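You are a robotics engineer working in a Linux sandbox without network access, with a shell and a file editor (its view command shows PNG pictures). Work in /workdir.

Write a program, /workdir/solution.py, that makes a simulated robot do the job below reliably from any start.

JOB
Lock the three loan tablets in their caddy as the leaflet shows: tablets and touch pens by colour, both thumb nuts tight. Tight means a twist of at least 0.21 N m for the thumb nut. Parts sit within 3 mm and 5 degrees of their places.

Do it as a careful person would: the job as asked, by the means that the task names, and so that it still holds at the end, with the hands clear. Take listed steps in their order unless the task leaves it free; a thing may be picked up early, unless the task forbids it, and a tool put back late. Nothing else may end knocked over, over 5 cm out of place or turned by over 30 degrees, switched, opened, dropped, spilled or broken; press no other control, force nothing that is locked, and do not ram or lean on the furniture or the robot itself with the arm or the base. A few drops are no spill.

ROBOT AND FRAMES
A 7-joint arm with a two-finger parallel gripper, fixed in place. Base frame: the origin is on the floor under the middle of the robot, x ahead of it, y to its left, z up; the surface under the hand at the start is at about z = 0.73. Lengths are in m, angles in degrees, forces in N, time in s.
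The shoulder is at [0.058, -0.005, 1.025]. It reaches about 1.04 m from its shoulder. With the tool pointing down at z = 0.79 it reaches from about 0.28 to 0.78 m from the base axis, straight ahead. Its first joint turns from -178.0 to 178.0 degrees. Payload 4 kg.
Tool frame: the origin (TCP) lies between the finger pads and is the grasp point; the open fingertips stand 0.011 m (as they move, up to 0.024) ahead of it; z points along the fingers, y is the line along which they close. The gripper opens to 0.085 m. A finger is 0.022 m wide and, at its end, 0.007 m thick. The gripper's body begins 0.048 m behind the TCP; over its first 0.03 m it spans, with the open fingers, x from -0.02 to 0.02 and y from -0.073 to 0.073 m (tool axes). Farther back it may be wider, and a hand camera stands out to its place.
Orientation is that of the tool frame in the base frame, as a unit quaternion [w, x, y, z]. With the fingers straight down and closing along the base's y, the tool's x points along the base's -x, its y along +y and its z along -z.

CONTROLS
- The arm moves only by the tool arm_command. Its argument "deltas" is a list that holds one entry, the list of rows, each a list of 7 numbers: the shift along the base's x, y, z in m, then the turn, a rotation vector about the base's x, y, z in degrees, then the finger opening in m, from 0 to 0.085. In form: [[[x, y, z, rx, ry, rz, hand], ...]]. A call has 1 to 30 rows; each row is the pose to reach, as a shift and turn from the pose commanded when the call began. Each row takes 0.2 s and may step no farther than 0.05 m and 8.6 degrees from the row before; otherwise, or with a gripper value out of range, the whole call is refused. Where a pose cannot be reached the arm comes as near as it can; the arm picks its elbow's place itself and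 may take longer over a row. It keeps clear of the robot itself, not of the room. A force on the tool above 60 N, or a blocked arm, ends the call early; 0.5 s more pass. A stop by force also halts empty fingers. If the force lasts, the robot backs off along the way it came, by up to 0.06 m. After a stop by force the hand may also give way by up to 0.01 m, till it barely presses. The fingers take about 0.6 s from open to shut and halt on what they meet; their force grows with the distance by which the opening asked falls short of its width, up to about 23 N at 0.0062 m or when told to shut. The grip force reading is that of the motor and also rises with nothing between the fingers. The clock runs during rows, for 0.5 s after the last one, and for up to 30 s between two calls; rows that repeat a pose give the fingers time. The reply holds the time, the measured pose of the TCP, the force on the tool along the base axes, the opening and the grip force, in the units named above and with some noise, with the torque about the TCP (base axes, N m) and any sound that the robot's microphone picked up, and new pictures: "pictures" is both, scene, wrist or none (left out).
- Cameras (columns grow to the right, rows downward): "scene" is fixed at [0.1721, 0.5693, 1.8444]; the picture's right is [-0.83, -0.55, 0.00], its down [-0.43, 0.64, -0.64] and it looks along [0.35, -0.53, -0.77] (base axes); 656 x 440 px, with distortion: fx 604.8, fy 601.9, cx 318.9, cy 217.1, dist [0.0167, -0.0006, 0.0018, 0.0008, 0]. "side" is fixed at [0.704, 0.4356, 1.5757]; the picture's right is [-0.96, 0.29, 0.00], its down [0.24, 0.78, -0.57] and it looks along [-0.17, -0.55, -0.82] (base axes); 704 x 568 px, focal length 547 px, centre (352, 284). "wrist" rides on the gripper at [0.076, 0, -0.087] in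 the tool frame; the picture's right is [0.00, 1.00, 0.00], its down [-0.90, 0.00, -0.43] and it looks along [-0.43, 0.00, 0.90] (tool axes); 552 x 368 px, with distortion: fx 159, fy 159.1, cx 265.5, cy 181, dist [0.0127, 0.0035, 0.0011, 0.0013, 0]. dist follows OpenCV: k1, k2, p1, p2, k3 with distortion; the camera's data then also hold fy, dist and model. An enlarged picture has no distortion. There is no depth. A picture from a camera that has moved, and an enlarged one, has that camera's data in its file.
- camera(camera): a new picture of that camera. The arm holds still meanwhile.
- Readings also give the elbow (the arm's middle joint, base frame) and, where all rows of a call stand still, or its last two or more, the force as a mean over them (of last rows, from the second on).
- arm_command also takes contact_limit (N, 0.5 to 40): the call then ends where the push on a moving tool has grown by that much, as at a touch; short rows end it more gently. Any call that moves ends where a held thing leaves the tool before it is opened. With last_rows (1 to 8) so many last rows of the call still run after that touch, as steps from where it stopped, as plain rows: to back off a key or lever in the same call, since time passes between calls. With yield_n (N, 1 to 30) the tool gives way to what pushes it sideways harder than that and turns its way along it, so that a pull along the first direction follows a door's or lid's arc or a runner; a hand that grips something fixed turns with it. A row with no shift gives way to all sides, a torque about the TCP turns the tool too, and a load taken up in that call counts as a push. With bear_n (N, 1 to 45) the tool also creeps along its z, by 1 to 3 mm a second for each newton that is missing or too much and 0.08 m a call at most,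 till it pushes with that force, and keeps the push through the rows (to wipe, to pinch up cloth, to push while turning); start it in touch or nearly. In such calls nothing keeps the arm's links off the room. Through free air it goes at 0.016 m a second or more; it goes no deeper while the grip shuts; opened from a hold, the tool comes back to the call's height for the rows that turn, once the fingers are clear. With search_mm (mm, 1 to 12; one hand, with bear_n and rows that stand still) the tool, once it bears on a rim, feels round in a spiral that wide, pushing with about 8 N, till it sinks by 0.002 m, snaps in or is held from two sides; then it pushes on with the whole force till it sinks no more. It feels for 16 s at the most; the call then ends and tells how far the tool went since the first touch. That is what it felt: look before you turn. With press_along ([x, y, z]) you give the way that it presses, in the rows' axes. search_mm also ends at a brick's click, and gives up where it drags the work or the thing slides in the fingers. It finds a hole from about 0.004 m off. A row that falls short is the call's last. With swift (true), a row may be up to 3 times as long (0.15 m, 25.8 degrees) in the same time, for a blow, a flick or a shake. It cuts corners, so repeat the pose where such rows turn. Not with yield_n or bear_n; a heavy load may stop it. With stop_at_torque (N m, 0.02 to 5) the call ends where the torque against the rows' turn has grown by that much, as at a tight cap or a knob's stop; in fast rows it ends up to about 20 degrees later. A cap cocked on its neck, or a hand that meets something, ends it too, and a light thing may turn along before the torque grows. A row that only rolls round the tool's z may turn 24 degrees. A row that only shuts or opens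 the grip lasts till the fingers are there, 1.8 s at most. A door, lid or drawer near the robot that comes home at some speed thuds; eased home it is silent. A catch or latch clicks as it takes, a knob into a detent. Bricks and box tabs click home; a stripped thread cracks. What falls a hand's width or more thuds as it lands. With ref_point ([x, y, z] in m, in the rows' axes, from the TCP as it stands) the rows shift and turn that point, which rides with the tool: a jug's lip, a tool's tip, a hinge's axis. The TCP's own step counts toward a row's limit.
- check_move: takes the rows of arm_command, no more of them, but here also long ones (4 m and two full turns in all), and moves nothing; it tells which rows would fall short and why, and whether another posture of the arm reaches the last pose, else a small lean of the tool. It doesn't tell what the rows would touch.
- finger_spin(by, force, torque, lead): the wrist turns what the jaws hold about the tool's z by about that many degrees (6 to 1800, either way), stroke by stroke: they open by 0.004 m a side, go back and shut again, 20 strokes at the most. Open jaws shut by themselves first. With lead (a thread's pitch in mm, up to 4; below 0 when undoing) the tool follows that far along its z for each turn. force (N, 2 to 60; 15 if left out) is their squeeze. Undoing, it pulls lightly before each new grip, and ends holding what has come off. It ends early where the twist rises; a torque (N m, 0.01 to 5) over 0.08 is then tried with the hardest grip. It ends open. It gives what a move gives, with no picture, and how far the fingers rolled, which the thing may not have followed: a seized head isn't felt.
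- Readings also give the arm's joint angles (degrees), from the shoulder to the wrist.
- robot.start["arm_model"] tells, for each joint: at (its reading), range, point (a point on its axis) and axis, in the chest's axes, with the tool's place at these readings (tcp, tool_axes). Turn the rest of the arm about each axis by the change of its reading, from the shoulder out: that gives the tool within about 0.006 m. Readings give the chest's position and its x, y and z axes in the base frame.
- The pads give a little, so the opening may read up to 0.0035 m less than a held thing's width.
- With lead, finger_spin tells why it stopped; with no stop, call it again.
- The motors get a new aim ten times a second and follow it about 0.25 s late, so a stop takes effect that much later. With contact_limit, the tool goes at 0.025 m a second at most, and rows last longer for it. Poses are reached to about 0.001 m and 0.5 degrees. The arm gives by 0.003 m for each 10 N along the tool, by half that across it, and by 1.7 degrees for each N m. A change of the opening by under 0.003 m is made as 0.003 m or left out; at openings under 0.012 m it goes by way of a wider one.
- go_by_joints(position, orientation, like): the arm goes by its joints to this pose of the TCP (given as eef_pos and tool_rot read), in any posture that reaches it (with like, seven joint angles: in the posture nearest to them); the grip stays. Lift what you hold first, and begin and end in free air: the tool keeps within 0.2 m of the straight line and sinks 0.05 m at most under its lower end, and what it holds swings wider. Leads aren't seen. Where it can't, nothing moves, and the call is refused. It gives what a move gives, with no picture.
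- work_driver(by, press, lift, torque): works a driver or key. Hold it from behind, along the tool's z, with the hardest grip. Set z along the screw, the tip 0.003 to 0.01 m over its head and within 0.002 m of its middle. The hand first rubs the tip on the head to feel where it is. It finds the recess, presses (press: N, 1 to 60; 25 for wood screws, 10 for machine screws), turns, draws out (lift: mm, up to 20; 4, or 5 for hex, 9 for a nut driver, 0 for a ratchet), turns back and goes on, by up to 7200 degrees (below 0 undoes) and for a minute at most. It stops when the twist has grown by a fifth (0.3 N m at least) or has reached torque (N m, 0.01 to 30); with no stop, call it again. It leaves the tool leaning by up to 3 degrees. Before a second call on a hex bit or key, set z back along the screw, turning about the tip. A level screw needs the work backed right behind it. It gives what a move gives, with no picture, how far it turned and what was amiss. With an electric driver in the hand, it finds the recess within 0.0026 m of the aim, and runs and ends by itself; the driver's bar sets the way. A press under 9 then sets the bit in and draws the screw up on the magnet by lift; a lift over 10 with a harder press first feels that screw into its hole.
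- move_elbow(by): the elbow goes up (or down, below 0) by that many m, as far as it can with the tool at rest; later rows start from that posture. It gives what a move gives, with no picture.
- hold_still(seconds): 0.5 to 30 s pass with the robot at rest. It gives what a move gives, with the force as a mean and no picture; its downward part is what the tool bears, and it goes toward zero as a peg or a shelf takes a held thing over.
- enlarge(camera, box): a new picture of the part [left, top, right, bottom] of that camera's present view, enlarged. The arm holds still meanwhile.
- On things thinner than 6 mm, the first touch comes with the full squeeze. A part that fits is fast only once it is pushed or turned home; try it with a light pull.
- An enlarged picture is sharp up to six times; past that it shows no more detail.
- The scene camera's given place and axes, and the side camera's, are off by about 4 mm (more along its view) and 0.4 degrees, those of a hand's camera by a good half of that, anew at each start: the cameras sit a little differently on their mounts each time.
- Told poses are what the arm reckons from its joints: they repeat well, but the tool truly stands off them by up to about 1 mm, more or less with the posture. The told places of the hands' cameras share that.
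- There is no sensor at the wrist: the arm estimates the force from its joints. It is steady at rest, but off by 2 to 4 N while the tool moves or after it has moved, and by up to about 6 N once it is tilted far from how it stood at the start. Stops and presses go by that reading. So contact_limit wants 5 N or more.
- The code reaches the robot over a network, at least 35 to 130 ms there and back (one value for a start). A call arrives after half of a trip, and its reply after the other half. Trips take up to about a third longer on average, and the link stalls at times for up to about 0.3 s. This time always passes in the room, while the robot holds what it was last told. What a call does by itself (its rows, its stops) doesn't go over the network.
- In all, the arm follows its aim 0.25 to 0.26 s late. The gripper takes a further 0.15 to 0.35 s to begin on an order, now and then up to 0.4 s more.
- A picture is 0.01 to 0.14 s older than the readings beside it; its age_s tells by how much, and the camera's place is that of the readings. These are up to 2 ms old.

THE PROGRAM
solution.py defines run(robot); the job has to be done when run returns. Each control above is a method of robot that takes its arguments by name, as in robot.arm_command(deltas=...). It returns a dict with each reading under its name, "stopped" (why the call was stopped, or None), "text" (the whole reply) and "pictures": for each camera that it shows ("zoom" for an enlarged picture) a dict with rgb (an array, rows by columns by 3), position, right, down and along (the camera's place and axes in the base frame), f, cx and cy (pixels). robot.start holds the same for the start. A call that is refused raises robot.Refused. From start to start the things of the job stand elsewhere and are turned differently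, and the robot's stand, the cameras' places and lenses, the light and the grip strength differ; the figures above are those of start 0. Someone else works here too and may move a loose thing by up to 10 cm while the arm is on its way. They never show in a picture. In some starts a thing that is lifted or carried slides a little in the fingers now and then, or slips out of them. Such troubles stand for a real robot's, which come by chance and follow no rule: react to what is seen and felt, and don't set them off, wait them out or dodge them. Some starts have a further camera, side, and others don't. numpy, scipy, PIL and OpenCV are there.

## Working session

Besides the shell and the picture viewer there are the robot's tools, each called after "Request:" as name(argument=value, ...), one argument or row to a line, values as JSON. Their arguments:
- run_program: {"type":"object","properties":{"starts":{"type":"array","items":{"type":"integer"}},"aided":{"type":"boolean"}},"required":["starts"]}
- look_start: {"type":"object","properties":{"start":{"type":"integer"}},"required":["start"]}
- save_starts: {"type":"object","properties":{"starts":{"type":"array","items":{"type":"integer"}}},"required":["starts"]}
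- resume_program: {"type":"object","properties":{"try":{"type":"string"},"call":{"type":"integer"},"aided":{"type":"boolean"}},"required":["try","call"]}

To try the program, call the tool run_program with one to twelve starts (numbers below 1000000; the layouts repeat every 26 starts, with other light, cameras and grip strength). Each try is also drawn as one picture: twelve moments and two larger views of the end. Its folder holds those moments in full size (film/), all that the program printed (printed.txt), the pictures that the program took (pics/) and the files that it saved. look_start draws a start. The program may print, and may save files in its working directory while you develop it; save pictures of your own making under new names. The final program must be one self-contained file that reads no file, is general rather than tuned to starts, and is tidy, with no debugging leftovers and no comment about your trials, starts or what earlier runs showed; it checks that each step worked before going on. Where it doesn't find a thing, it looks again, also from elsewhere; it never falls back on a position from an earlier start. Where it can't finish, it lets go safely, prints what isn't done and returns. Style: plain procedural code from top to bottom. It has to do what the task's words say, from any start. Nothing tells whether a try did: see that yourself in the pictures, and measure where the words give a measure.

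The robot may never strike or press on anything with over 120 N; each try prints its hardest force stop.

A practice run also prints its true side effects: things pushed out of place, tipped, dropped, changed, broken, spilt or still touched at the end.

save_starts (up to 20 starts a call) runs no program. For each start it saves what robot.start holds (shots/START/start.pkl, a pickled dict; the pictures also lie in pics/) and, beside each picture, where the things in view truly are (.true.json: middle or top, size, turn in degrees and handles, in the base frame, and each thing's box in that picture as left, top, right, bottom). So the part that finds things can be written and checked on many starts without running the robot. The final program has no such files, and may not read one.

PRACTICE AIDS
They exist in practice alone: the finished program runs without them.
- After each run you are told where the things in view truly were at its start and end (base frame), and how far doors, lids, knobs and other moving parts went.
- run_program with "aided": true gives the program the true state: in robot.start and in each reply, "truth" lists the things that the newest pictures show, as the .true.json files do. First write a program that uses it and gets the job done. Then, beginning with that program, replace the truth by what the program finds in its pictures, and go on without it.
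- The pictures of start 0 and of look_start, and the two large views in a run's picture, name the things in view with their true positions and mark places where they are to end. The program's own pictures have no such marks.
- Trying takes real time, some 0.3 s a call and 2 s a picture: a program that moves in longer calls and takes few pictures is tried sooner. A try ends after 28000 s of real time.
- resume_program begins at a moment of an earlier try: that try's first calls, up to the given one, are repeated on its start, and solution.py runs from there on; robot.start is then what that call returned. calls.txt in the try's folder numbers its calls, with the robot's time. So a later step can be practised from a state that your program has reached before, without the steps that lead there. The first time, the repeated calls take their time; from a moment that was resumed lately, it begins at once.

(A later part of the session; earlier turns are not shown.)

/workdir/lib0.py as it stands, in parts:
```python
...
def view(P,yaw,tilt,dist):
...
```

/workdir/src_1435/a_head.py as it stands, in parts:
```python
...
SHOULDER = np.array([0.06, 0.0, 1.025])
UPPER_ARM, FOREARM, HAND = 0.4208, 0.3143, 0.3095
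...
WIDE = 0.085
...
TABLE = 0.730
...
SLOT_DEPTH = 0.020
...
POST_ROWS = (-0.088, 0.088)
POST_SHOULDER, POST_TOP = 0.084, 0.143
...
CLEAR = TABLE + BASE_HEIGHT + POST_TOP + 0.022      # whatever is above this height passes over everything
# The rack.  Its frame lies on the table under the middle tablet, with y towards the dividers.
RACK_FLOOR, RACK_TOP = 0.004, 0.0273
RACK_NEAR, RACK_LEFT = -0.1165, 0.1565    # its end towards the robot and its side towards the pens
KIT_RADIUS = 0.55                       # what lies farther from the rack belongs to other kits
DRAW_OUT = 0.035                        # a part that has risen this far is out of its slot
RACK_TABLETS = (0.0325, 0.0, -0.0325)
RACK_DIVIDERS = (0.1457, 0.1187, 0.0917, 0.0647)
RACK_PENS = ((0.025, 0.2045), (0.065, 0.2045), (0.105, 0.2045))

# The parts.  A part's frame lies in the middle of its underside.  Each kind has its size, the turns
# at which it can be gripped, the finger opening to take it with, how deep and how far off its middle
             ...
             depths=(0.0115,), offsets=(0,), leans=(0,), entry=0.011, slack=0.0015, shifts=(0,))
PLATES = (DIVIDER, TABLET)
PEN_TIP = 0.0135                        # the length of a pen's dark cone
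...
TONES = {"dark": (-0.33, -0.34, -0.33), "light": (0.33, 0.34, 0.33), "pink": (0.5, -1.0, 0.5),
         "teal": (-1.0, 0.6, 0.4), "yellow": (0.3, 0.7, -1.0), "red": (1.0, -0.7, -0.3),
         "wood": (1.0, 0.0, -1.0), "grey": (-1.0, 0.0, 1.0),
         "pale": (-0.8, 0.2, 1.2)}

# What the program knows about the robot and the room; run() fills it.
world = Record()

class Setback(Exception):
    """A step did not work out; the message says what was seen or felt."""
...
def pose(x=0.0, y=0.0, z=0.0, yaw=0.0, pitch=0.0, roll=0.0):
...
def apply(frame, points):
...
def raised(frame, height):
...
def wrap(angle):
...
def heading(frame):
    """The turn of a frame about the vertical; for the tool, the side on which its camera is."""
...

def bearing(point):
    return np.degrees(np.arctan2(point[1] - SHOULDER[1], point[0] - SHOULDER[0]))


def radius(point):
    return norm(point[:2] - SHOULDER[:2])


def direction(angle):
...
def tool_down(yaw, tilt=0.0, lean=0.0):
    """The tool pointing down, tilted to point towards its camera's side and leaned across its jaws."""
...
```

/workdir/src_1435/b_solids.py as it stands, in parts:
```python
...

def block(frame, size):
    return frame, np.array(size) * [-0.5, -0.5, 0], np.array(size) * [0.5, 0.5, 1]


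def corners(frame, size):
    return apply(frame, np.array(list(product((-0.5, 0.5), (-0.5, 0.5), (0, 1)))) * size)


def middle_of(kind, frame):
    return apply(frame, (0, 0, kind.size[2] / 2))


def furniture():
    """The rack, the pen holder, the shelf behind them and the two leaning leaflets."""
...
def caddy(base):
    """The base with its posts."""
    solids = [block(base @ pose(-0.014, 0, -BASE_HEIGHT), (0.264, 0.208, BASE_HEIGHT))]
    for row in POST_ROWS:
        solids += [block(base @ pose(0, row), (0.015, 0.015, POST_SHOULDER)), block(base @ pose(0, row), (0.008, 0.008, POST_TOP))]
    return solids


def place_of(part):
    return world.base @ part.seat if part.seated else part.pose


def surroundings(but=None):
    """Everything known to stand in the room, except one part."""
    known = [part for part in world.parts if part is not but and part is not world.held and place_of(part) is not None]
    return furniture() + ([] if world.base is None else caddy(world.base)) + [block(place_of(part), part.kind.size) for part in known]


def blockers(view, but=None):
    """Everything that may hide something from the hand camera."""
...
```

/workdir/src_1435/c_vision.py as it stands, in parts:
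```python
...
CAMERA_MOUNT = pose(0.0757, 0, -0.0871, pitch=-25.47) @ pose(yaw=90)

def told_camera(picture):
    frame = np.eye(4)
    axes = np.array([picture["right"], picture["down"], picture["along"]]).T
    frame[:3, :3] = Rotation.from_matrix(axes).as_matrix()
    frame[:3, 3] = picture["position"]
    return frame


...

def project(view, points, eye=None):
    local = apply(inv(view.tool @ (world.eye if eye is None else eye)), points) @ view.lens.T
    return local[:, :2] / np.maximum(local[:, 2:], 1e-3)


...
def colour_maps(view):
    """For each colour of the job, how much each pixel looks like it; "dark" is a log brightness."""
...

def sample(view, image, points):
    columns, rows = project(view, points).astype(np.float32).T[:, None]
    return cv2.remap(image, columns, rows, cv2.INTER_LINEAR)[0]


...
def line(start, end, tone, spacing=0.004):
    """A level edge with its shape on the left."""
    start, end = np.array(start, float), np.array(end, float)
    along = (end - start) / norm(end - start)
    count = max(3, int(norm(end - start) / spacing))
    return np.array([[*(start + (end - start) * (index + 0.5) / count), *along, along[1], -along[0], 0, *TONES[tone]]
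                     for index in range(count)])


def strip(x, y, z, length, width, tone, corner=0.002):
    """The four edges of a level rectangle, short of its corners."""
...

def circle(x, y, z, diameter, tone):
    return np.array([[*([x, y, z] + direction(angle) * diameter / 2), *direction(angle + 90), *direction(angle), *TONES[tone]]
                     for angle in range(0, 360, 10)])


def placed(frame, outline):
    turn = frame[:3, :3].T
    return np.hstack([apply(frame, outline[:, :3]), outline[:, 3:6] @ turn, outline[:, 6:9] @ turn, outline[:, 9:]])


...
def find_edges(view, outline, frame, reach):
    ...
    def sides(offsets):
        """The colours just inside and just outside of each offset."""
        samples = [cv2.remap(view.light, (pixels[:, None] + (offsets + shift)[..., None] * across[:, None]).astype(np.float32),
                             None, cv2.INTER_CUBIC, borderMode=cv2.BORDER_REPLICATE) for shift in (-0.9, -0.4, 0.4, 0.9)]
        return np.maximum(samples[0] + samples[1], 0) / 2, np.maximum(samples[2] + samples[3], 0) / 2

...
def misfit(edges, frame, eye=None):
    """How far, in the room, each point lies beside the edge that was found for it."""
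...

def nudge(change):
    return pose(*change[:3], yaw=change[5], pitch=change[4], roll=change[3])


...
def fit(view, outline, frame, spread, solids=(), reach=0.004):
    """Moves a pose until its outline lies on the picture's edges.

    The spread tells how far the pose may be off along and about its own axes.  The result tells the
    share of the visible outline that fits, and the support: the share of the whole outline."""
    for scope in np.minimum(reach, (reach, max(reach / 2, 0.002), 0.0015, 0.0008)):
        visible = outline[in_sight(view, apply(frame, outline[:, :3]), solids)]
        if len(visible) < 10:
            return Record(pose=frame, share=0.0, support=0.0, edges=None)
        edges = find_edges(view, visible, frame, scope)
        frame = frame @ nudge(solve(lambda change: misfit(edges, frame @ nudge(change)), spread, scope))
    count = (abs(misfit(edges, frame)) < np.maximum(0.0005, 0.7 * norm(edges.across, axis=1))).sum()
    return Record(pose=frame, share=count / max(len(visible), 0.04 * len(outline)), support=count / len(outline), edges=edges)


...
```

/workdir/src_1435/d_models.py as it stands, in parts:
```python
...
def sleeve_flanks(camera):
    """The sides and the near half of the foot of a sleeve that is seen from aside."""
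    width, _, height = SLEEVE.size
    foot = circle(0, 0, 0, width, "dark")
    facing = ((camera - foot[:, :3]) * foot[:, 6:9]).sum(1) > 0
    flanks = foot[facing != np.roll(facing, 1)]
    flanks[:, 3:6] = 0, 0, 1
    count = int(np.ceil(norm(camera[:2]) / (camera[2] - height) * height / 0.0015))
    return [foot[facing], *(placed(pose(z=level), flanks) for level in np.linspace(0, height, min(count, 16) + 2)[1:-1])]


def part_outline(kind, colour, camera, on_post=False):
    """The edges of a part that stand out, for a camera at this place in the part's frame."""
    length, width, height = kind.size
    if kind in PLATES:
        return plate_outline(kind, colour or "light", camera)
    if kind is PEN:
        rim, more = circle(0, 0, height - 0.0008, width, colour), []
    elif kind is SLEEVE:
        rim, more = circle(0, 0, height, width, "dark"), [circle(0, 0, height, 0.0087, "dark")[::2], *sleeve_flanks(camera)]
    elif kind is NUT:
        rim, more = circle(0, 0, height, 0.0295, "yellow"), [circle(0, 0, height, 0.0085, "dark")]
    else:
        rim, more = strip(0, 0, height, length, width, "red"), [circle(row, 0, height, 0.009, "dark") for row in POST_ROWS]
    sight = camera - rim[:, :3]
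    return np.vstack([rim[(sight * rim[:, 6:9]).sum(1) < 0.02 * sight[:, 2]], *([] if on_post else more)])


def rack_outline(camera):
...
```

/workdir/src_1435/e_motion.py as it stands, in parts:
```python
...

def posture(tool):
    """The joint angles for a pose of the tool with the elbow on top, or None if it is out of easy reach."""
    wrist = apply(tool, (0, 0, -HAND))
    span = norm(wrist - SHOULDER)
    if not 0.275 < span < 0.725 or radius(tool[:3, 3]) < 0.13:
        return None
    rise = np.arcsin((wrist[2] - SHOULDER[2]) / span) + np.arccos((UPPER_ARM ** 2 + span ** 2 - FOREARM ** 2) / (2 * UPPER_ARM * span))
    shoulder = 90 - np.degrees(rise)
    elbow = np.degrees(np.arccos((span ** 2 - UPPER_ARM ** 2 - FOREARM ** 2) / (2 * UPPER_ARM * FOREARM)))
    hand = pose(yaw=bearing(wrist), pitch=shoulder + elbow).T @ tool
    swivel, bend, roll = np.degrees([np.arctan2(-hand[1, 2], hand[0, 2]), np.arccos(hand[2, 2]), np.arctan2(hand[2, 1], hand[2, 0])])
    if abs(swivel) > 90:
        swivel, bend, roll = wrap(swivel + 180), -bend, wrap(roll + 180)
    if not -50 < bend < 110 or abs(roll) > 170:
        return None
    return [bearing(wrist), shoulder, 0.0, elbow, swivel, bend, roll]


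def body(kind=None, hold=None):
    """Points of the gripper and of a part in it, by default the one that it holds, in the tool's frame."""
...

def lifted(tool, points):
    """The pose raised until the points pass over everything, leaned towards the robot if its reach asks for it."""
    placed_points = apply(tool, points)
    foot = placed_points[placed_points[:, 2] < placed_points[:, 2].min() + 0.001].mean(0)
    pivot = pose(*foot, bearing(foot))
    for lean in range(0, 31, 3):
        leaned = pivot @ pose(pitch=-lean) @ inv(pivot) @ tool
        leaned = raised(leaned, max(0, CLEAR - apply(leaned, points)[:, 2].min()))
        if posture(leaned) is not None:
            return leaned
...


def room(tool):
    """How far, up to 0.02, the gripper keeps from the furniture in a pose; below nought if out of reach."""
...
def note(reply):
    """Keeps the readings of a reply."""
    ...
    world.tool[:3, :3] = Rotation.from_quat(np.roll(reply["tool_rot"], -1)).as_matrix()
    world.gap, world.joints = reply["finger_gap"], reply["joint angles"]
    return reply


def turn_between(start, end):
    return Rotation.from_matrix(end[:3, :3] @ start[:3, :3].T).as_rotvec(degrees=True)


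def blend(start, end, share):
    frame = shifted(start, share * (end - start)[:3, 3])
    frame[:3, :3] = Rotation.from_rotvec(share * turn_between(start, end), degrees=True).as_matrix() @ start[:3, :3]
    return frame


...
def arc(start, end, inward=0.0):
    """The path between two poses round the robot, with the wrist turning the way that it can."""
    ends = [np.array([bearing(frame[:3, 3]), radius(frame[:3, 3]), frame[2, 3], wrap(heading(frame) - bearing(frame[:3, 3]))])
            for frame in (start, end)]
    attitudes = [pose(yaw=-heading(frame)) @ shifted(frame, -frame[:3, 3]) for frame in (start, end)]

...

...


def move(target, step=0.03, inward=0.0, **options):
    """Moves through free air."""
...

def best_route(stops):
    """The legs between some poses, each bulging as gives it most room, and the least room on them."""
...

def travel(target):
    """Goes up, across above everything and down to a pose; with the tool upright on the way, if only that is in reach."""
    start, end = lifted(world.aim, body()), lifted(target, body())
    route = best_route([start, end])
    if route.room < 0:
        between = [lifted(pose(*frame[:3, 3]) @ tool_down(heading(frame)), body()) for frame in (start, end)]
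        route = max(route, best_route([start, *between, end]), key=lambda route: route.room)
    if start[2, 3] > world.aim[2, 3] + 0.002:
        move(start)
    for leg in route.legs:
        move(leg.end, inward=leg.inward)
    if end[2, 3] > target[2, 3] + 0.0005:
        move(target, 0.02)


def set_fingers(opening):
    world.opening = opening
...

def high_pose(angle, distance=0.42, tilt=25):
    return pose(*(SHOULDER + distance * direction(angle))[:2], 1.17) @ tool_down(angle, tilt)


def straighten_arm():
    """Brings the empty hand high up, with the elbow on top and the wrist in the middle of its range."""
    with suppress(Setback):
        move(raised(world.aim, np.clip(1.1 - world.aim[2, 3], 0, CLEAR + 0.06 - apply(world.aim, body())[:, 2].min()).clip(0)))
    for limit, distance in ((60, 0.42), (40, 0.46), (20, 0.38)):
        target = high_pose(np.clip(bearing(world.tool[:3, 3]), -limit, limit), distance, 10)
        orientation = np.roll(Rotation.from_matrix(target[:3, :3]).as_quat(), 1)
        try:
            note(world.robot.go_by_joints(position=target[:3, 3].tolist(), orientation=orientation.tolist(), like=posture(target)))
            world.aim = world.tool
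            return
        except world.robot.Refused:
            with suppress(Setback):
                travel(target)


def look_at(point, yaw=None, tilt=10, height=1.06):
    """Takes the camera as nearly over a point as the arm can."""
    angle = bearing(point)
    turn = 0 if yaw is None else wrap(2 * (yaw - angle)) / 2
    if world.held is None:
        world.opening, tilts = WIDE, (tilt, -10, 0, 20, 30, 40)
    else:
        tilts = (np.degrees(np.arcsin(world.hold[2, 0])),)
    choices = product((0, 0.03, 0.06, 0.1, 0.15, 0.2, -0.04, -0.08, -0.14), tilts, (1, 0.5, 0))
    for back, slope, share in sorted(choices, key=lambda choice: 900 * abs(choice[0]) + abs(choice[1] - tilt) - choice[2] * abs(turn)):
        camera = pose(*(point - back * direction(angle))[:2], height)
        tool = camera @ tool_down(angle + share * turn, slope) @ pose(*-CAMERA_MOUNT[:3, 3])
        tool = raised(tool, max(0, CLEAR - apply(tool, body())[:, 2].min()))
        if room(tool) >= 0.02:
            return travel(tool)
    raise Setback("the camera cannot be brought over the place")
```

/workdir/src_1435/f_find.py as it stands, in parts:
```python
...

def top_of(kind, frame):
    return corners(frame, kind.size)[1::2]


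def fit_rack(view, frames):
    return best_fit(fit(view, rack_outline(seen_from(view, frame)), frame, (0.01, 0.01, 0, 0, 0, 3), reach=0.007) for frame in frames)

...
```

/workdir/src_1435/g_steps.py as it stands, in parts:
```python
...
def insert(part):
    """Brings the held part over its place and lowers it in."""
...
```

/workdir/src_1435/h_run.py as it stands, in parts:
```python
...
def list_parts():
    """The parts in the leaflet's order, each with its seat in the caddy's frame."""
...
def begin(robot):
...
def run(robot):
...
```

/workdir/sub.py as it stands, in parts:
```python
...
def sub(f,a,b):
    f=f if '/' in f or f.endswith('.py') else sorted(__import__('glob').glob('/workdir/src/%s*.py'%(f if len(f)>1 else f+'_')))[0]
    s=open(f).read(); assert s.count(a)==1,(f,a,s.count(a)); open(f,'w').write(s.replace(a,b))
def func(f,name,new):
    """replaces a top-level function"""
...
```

```bash
cd /workdir && cat > /tmp/tidy1.py <<'EOF'
import sys; sys.path.insert(0,'/workdir')
from sub import *
# ---------------- head
s=open('/workdir/src/a_head.py').read()
a=s.index("# The parts.  A part's frame"); b=s.index("PLATES = (DIVIDER, TABLET)")
s=s[:a]+'''# The kinds of parts.  A part's frame lies in the middle of its underside.
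#   size, corner      its length, width and height, and the radius of a plate's upper corners
#   opening           the finger opening to take it with
#   turns             the turns at which it can be gripped
#   depths, offsets   how deep and how far off its middle it may be gripped, best first
#   leans             how far the jaws may lean across it
#   leeway            how far off its middle a fallen plate may be gripped
#   entry             how far it goes down after meeting its slot or post
#   slack             how much of that way may be left, as it may have slid in the fingers
#   shifts            the shifts along the pads with which it is tried, for the same reason
ANY_TURN = tuple(range(0, 360, 15))
DIVIDER = Record(name="divider", size=(0.160, 0.004, 0.085), corner=0.013, opening=0.012, turns=(0, 180),
                 depths=(0.026, 0.021, 0.015, 0.009), offsets=(0, -0.006, -0.012, -0.018),
                 leans=(0, -7, 7, -14, 14, -18, 18), leeway=0.066,
                 entry=SLOT_DEPTH, slack=0.003, shifts=(0, 0, 0, 0.002, -0.002))
TABLET = Record(name="tablet", size=(0.213, 0.007, 0.138), corner=0.008, opening=0.016, turns=(0, 180),
                depths=(0.030, 0.024, 0.018, 0.012), offsets=(0,), leans=(0, -7, 7, -14, 14), leeway=0.024,
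                entry=SLOT_DEPTH, slack=0.003, shifts=DIVIDER.shifts)
PEN = Record(name="touch pen", size=(0.009, 0.009, 0.110), opening=0.017, turns=ANY_TURN,
             depths=(0.028, 0.020, 0.014, 0.010), offsets=(0, -0.004), leans=(0,),
             entry=SLOT_DEPTH, slack=0.015, shifts=(0, 0.002, -0.002, 0.004, -0.004, 0.006, -0.006, 0.008, -0.008))
SLEEVE = Record(name="sleeve", size=(0.018, 0.018, 0.036), opening=0.028, turns=ANY_TURN,
                depths=(0.022, 0.015, 0.010), offsets=(0, -0.004, -0.008), leans=(0,),
                entry=0.059, slack=0.018, shifts=(0, 0.002, -0.002))
BAR = Record(name="lock bar", size=(0.204, 0.024, 0.012), opening=0.034, turns=(0, 180),
             depths=(0.0095,), offsets=(0, -0.01, 0.01, -0.02, 0.02, -0.03, 0.03), leans=(0, -4, 4, -8, 8),
             entry=0.023, slack=0.003, shifts=(0,))
NUT = Record(name="thumb nut", size=(0.030, 0.030, 0.014), opening=0.040, turns=ANY_TURN,
             depths=(0.0115,), offsets=(0,), leans=(0,),
             entry=0.011, slack=0.0015, shifts=(0,))
'''+s[b:]
open('/workdir/src/a_head.py','w').write(s)
sub('a_','''# What the program knows about the robot and the room; run() fills it.
''','''# What the program knows about the robot and the room; begin() fills it.
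#   tool, gap           the tool's pose and the finger opening as last read
#   aim, opening        the same as last ordered
#   eye, views          the hand camera's pose on the tool, and the views that it took from high up
#   table, rack, base   the table's height and the poses of the rack and of the caddy
#   parts               the parts of the job, see list_parts()
#   held, grip, hold    the part in the hand, the grip chosen for it and the tool's pose in the part's frame
#   tried               the poses that were tried in vain since the fingers last got hold of a part
''')
sub('a_','''         "wood": (1.0, 0.0, -1.0), "grey": (-1.0, 0.0, 1.0),
         "pale": (-0.8, 0.2, 1.2)}''','''         "wood": (1.0, 0.0, -1.0), "grey": (-1.0, 0.0, 1.0), "pale": (-0.8, 0.2, 1.2)}''')
sub('a_','''RACK_FLOOR, RACK_TOP = 0.004, 0.0273
RACK_NEAR, RACK_LEFT = -0.1165, 0.1565    # its end towards the robot and its side towards the pens
KIT_RADIUS = 0.55                       # what lies farther from the rack belongs to other kits
DRAW_OUT = 0.035                        # a part that has risen this far is out of its slot
RACK_TABLETS = (0.0325, 0.0, -0.0325)
RACK_DIVIDERS = (0.1457, 0.1187, 0.0917, 0.0647)
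RACK_PENS = ((0.025, 0.2045), (0.065, 0.2045), (0.105, 0.2045))
''','''RACK_FLOOR, RACK_TOP = 0.004, 0.0273
RACK_NEAR, RACK_LEFT = -0.1165, 0.1565  # its end towards the robot and its side towards the pens
RACK_TABLETS = (0.0325, 0.0, -0.0325)
RACK_DIVIDERS = (0.1457, 0.1187, 0.0917, 0.0647)
RACK_PENS = ((0.025, 0.2045), (0.065, 0.2045), (0.105, 0.2045))
KIT_RADIUS = 0.55                       # what lies farther from the rack belongs to other kits
DRAW_OUT = 0.035                        # a part that has risen this far is out of its slot
''')
sub('a_','''def bearing(point):
''','''def bearing(point):
    """The direction of a point as seen from the shoulder."""
''')
sub('a_','''def radius(point):
''','''def radius(point):
    """The level distance of a point from the shoulder."""
''')
# ---------------- solids
sub('b_','''        solids += [block(base @ pose(0, row), (0.015, 0.015, POST_SHOULDER)), block(base @ pose(0, row), (0.008, 0.008, POST_TOP))]
''','''        solids += [block(base @ pose(0, row), (0.015, 0.015, POST_SHOULDER)),
                   block(base @ pose(0, row), (0.008, 0.008, POST_TOP))]
''')
func('b_','surroundings','''
def surroundings(but=None):
    """Everything known to stand in the room, except one part."""
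    parts = [block(place_of(part), part.kind.size) for part in world.parts
             if part is not but and part is not world.held and place_of(part) is not None]
    return furniture() + ([] if world.base is None else caddy(world.base)) + parts
''')
sub('b_','''def block(frame, size):
''','''def block(frame, size):
    """A box that stands on the origin of a frame."""
''')
sub('b_','''def corners(frame, size):
''','''def corners(frame, size):
    """The corners of such a box, a lower and an upper one by turns."""
''')
sub('b_','''def middle_of(kind, frame):
''','''def top_of(kind, frame):
    return corners(frame, kind.size)[1::2]


def middle_of(kind, frame):
''')
func('f_find','top_of','')
sub('b_','''def place_of(part):
''','''def place_of(part):
    """Where a part is thought to be, or None if it has not been seen yet."""
''')
# ---------------- vision
sub('c_','''def told_camera(picture):
''','''def told_camera(picture):
    """The camera's pose as the robot tells it."""
''')
sub('c_','''def project(view, points, eye=None):
''','''def project(view, points, eye=None):
    """The pixels at which points show in a view."""
''')
sub('c_','''def sample(view, image, points):
''','''def sample(view, image, points):
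    """The values of an image at the pixels of some points."""
''')
func('c_','spot','''
def patch_score(maps, colours, plane, count, step, length, breadth):
    """For each cell of a square grid, by how much a patch there stands out in the best of some colours.

    The plane is the mapping from the grid's cells to the pixels of the colour maps."""
    boxes = [tuple(2 * int((side + more) / step / 2) + 1 for side in (length, breadth))
             for more in (-0.002, 0.002, 0.012)]
    areas = np.prod(boxes, axis=1)
    best = -np.inf
    for colour in colours:
        top = cv2.warpPerspective(maps[colour], plane, (count, count), borderMode=cv2.BORDER_REPLICATE,
                                  flags=cv2.INTER_LINEAR | cv2.WARP_INVERSE_MAP)
        core, inner, outer = (cv2.boxFilter(top, -1, box, normalize=False) for box in boxes)
        best = np.maximum(best, core / areas[0] - (outer - inner) / (areas[2] - areas[1]))
    return best


def spot(view, patches, yaws, least):
    """Rough poses on the table, best first, of a thing made of patches that stand out in colour.

    A patch is (its possible colours, its middle on the thing, its length, its width)."""
    step, maps = 0.002, colour_maps(view)
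    camera = view.tool @ world.eye
    height, width = view.light.shape[:2]
    rays = np.array(list(product((0, width), (0, height), (1,)))) @ (camera[:3, :3] @ inv(view.lens)).T
    field = camera[:3, 3] + rays * ((TABLE - camera[2, 3]) / np.minimum(rays[:, 2], -0.3))[:, None]
    middle = field.mean(0)
    half = int(min(norm(field - middle, axis=1).max(), 0.5) / step)
    found = []
    for yaw in yaws:
        grid = pose(*middle[:2], world.table, yaw) @ pose(-half * step, -half * step)
        score = np.inf
        for colours, place, *size in patches:
            plane = view.lens @ ((inv(camera) @ grid @ pose(*place))[:3, [0, 1, 3]] * [step, step, 1])
            score = np.minimum(score, patch_score(maps, colours, plane, 2 * half, step, *size)).astype(np.float32)
        peaks = (score > least) & (score == cv2.dilate(score, np.ones((11, 11))))
        found += [(score[row, column], grid @ pose(column * step, row * step)) for row, column in np.argwhere(peaks)]
    poses = []
    for _, frame in sorted(found, key=lambda item: -item[0]):
        if all(norm((frame - other)[:3, 3]) > 0.02 or abs(wrap(heading(frame) - heading(other))) > 30
               for other in poses):
            poses.append(frame)
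    return poses
''')
sub('c_','''    return np.array([[*(start + (end - start) * (index + 0.5) / count), *along, along[1], -along[0], 0, *TONES[tone]]
                     for index in range(count)])''','''    return np.array([[*(start + (end - start) * (index + 0.5) / count), *along, along[1], -along[0], 0, *TONES[tone]]
                     for index in range(count)])''')
func('c_','circle','''
def circle(x, y, z, diameter, tone):
    """The edge of a level disc."""
    ways = [(direction(angle + 90), direction(angle)) for angle in range(0, 360, 10)]
    return np.array([[*([x, y, z] + out * diameter / 2), *along, *out, *TONES[tone]] for along, out in ways])
''')
sub('c_','''def placed(frame, outline):
''','''def placed(frame, outline):
    """An outline moved into a pose."""
''')
sub('c_','''        samples = [cv2.remap(view.light, (pixels[:, None] + (offsets + shift)[..., None] * across[:, None]).astype(np.float32),
                             None, cv2.INTER_CUBIC, borderMode=cv2.BORDER_REPLICATE) for shift in (-0.9, -0.4, 0.4, 0.9)]
''','''        places = [pixels[:, None] + (offsets + shift)[..., None] * across[:, None] for shift in (-0.9, -0.4, 0.4, 0.9)]
        samples = [cv2.remap(view.light, place.astype(np.float32), None, cv2.INTER_CUBIC,
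                             borderMode=cv2.BORDER_REPLICATE) for place in places]
''')
sub('c_','''def nudge(change):
''','''def count_fitting(edges, frame):
    """How many points lie on their edges, within half a millimetre or most of a pixel."""
    return (abs(misfit(edges, frame)) < np.maximum(0.0005, 0.7 * norm(edges.across, axis=1))).sum()


def nudge(change):
    """The pose for small shifts along x, y and z and turns about them."""
''')
sub('c_','''    count = (abs(misfit(edges, frame)) < np.maximum(0.0005, 0.7 * norm(edges.across, axis=1))).sum()
    return Record(pose=frame, share=count / max(len(visible), 0.04 * len(outline)), support=count / len(outline), edges=edges)
''','''    count = count_fitting(edges, frame)
    share = count / max(len(visible), 0.04 * len(outline))
    return Record(pose=frame, share=share, support=count / len(outline), edges=edges)
''')
# ---------------- models
sub('d_','''    elif kind is SLEEVE:
        rim, more = circle(0, 0, height, width, "dark"), [circle(0, 0, height, 0.0087, "dark")[::2], *sleeve_flanks(camera)]
    elif kind is NUT:
        rim, more = circle(0, 0, height, 0.0295, "yellow"), [circle(0, 0, height, 0.0085, "dark")]
    else:
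        rim, more = strip(0, 0, height, length, width, "red"), [circle(row, 0, height, 0.009, "dark") for row in POST_ROWS]
''','''    elif kind is SLEEVE:
        rim = circle(0, 0, height, width, "dark")
        more = [circle(0, 0, height, 0.0087, "dark")[::2], *sleeve_flanks(camera)]
    elif kind is NUT:
        rim = circle(0, 0, height, 0.0295, "yellow")
        more = [circle(0, 0, height, 0.0085, "dark")]
    else:
        rim = strip(0, 0, height, length, width, "red")
        more = [circle(row, 0, height, 0.009, "dark") for row in POST_ROWS]
''')
sub('d_','''        rim, more = circle(0, 0, height - 0.0008, width, colour), []
''','''        rim = circle(0, 0, height - 0.0008, width, colour)
        more = []
''')
sub('d_','''    return [foot[facing], *(placed(pose(z=level), flanks) for level in np.linspace(0, height, min(count, 16) + 2)[1:-1])]
''','''    levels = np.linspace(0, height, min(count, 16) + 2)[1:-1]
    return [foot[facing], *(placed(pose(z=level), flanks) for level in levels)]
''')
# ---------------- motion
func('e_','posture','''
def posture(tool):
    """The joint angles for a pose of the tool with the elbow on top, or None if it is out of easy reach."""
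    wrist = apply(tool, (0, 0, -HAND))
    span = norm(wrist - SHOULDER)
    if not 0.275 < span < 0.725 or radius(tool[:3, 3]) < 0.13:
        return None
    rise = np.arcsin((wrist[2] - SHOULDER[2]) / span)
    shoulder = 90 - np.degrees(rise + np.arccos((UPPER_ARM ** 2 + span ** 2 - FOREARM ** 2) / (2 * UPPER_ARM * span)))
    elbow = np.degrees(np.arccos((span ** 2 - UPPER_ARM ** 2 - FOREARM ** 2) / (2 * UPPER_ARM * FOREARM)))
    hand = pose(yaw=bearing(wrist), pitch=shoulder + elbow).T @ tool
    swivel, bend, roll = np.degrees([np.arctan2(-hand[1, 2], hand[0, 2]), np.arccos(hand[2, 2]),
                                     np.arctan2(hand[2, 1], hand[2, 0])])
    if abs(swivel) > 90:
        swivel, bend, roll = wrap(swivel + 180), -bend, wrap(roll + 180)
    if not -50 < bend < 110 or abs(roll) > 170:
        return None
    return [bearing(wrist), shoulder, 0.0, elbow, swivel, bend, roll]
''')
sub('e_','''def lifted(tool, points):
''','''def headroom(tool):
    """How far the gripper and what it holds have to rise from a pose to pass over everything."""
    return CLEAR - apply(tool, body())[:, 2].min()


def lifted(tool, points):
''')
sub('e_','''    world.gap, world.joints = reply["finger_gap"], reply["joint angles"]
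''','''    world.gap = reply["finger_gap"]
''')
sub('e_','''def turn_between(start, end):
''','''def turn_between(start, end):
    """The rotation vector that turns one pose into another."""
''')
sub('e_','''def blend(start, end, share):
''','''def blend(start, end, share):
    """The pose at some share of the straight way between two others."""
''')
sub('e_','''    ends = [np.array([bearing(frame[:3, 3]), radius(frame[:3, 3]), frame[2, 3], wrap(heading(frame) - bearing(frame[:3, 3]))])
            for frame in (start, end)]
''','''    ends = [np.array([bearing(frame[:3, 3]), radius(frame[:3, 3]), frame[2, 3],
                      wrap(heading(frame) - bearing(frame[:3, 3]))]) for frame in (start, end)]
''')
func('e_','best_route','''
def best_leg(start, end):
    """The arc between two poses that bulges as gives it most room, and the least room on it."""
    legs = []
    for inward in (0, 0.04, 0.08, -0.04, 0.14, -0.1):
        path = arc(start, end, inward)
        legs.append(Record(end=end, inward=inward, room=min(room(path(share)) for share in np.linspace(0.1, 0.9, 9))))
    return max(legs, key=lambda leg: leg.room)
''')
func('e_','travel','''
def travel(target):
    """Goes up, across above everything and down to a pose; upright on the way, if only that is in reach."""
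    start, end = lifted(world.aim, body()), lifted(target, body())
    legs = [best_leg(start, end)]
    if legs[0].room < 0:
        between = [lifted(pose(*frame[:3, 3]) @ tool_down(heading(frame)), body()) for frame in (start, end)]
        detour = [best_leg(*pair) for pair in zip([start, *between], [*between, end])]
        legs = detour if min(leg.room for leg in detour) > legs[0].room else legs
    if start[2, 3] > world.aim[2, 3] + 0.002:
        move(start)
    for leg in legs:
        move(leg.end, inward=leg.inward)
    if end[2, 3] > target[2, 3] + 0.0005:
        move(target, 0.02)
''')
sub('e_','''def high_pose(angle, distance=0.42, tilt=25):
''','''def high_pose(angle, distance, tilt):
    """A pose high over the table, in some direction from the shoulder."""
''')
func('e_','straighten_arm','''
def straighten_arm():
    """Brings the empty hand high up, with the elbow on top and the wrist in the middle of its range."""
    with suppress(Setback):
        move(raised(world.aim, max(0, min(1.1 - world.aim[2, 3], headroom(world.aim) + 0.06))))
    for limit, distance in ((60, 0.42), (40, 0.46), (20, 0.38)):
        target = high_pose(np.clip(bearing(world.tool[:3, 3]), -limit, limit), distance, 10)
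        orientation = np.roll(Rotation.from_matrix(target[:3, :3]).as_quat(), 1)
        try:
            note(world.robot.go_by_joints(position=target[:3, 3].tolist(), orientation=orientation.tolist(),
                                          like=posture(target)))
            world.aim = world.tool
            return
        except world.robot.Refused:
            with suppress(Setback):
                travel(target)
''')
func('e_','look_at','''
def look_at(point, yaw=None, tilt=10, height=1.06):
    """Takes the camera as nearly over a point as the arm can."""
    angle = bearing(point)
    turn = 0 if yaw is None else wrap(2 * (yaw - angle)) / 2
    if world.held is None:
        world.opening, tilts = WIDE, (tilt, -10, 0, 20, 30, 40)
    else:
        tilts = (np.degrees(np.arcsin(world.hold[2, 0])),)

    def cost(choice):
        back, slope, share = choice
        return 900 * abs(back) + abs(slope - tilt) - share * abs(turn)

    backs = (0, 0.03, 0.06, 0.1, 0.15, 0.2, -0.04, -0.08, -0.14)
    for back, slope, share in sorted(product(backs, tilts, (1, 0.5, 0)), key=cost):
        camera = pose(*(point - back * direction(angle))[:2], height)
        tool = camera @ tool_down(angle + share * turn, slope) @ pose(*-CAMERA_MOUNT[:3, 3])
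        tool = raised(tool, max(0, headroom(tool)))
        if room(tool) >= 0.02:
            return travel(tool)
    raise Setback("the camera cannot be brought over the place")
''')
EOF
python3 /tmp/tidy1.py && for f in src/[a-e]_*.py; do awk -v f=$(basename $f) 'length($0)>120{print f":"NR": "$0}' $f; done
```

```text
(no output)
```

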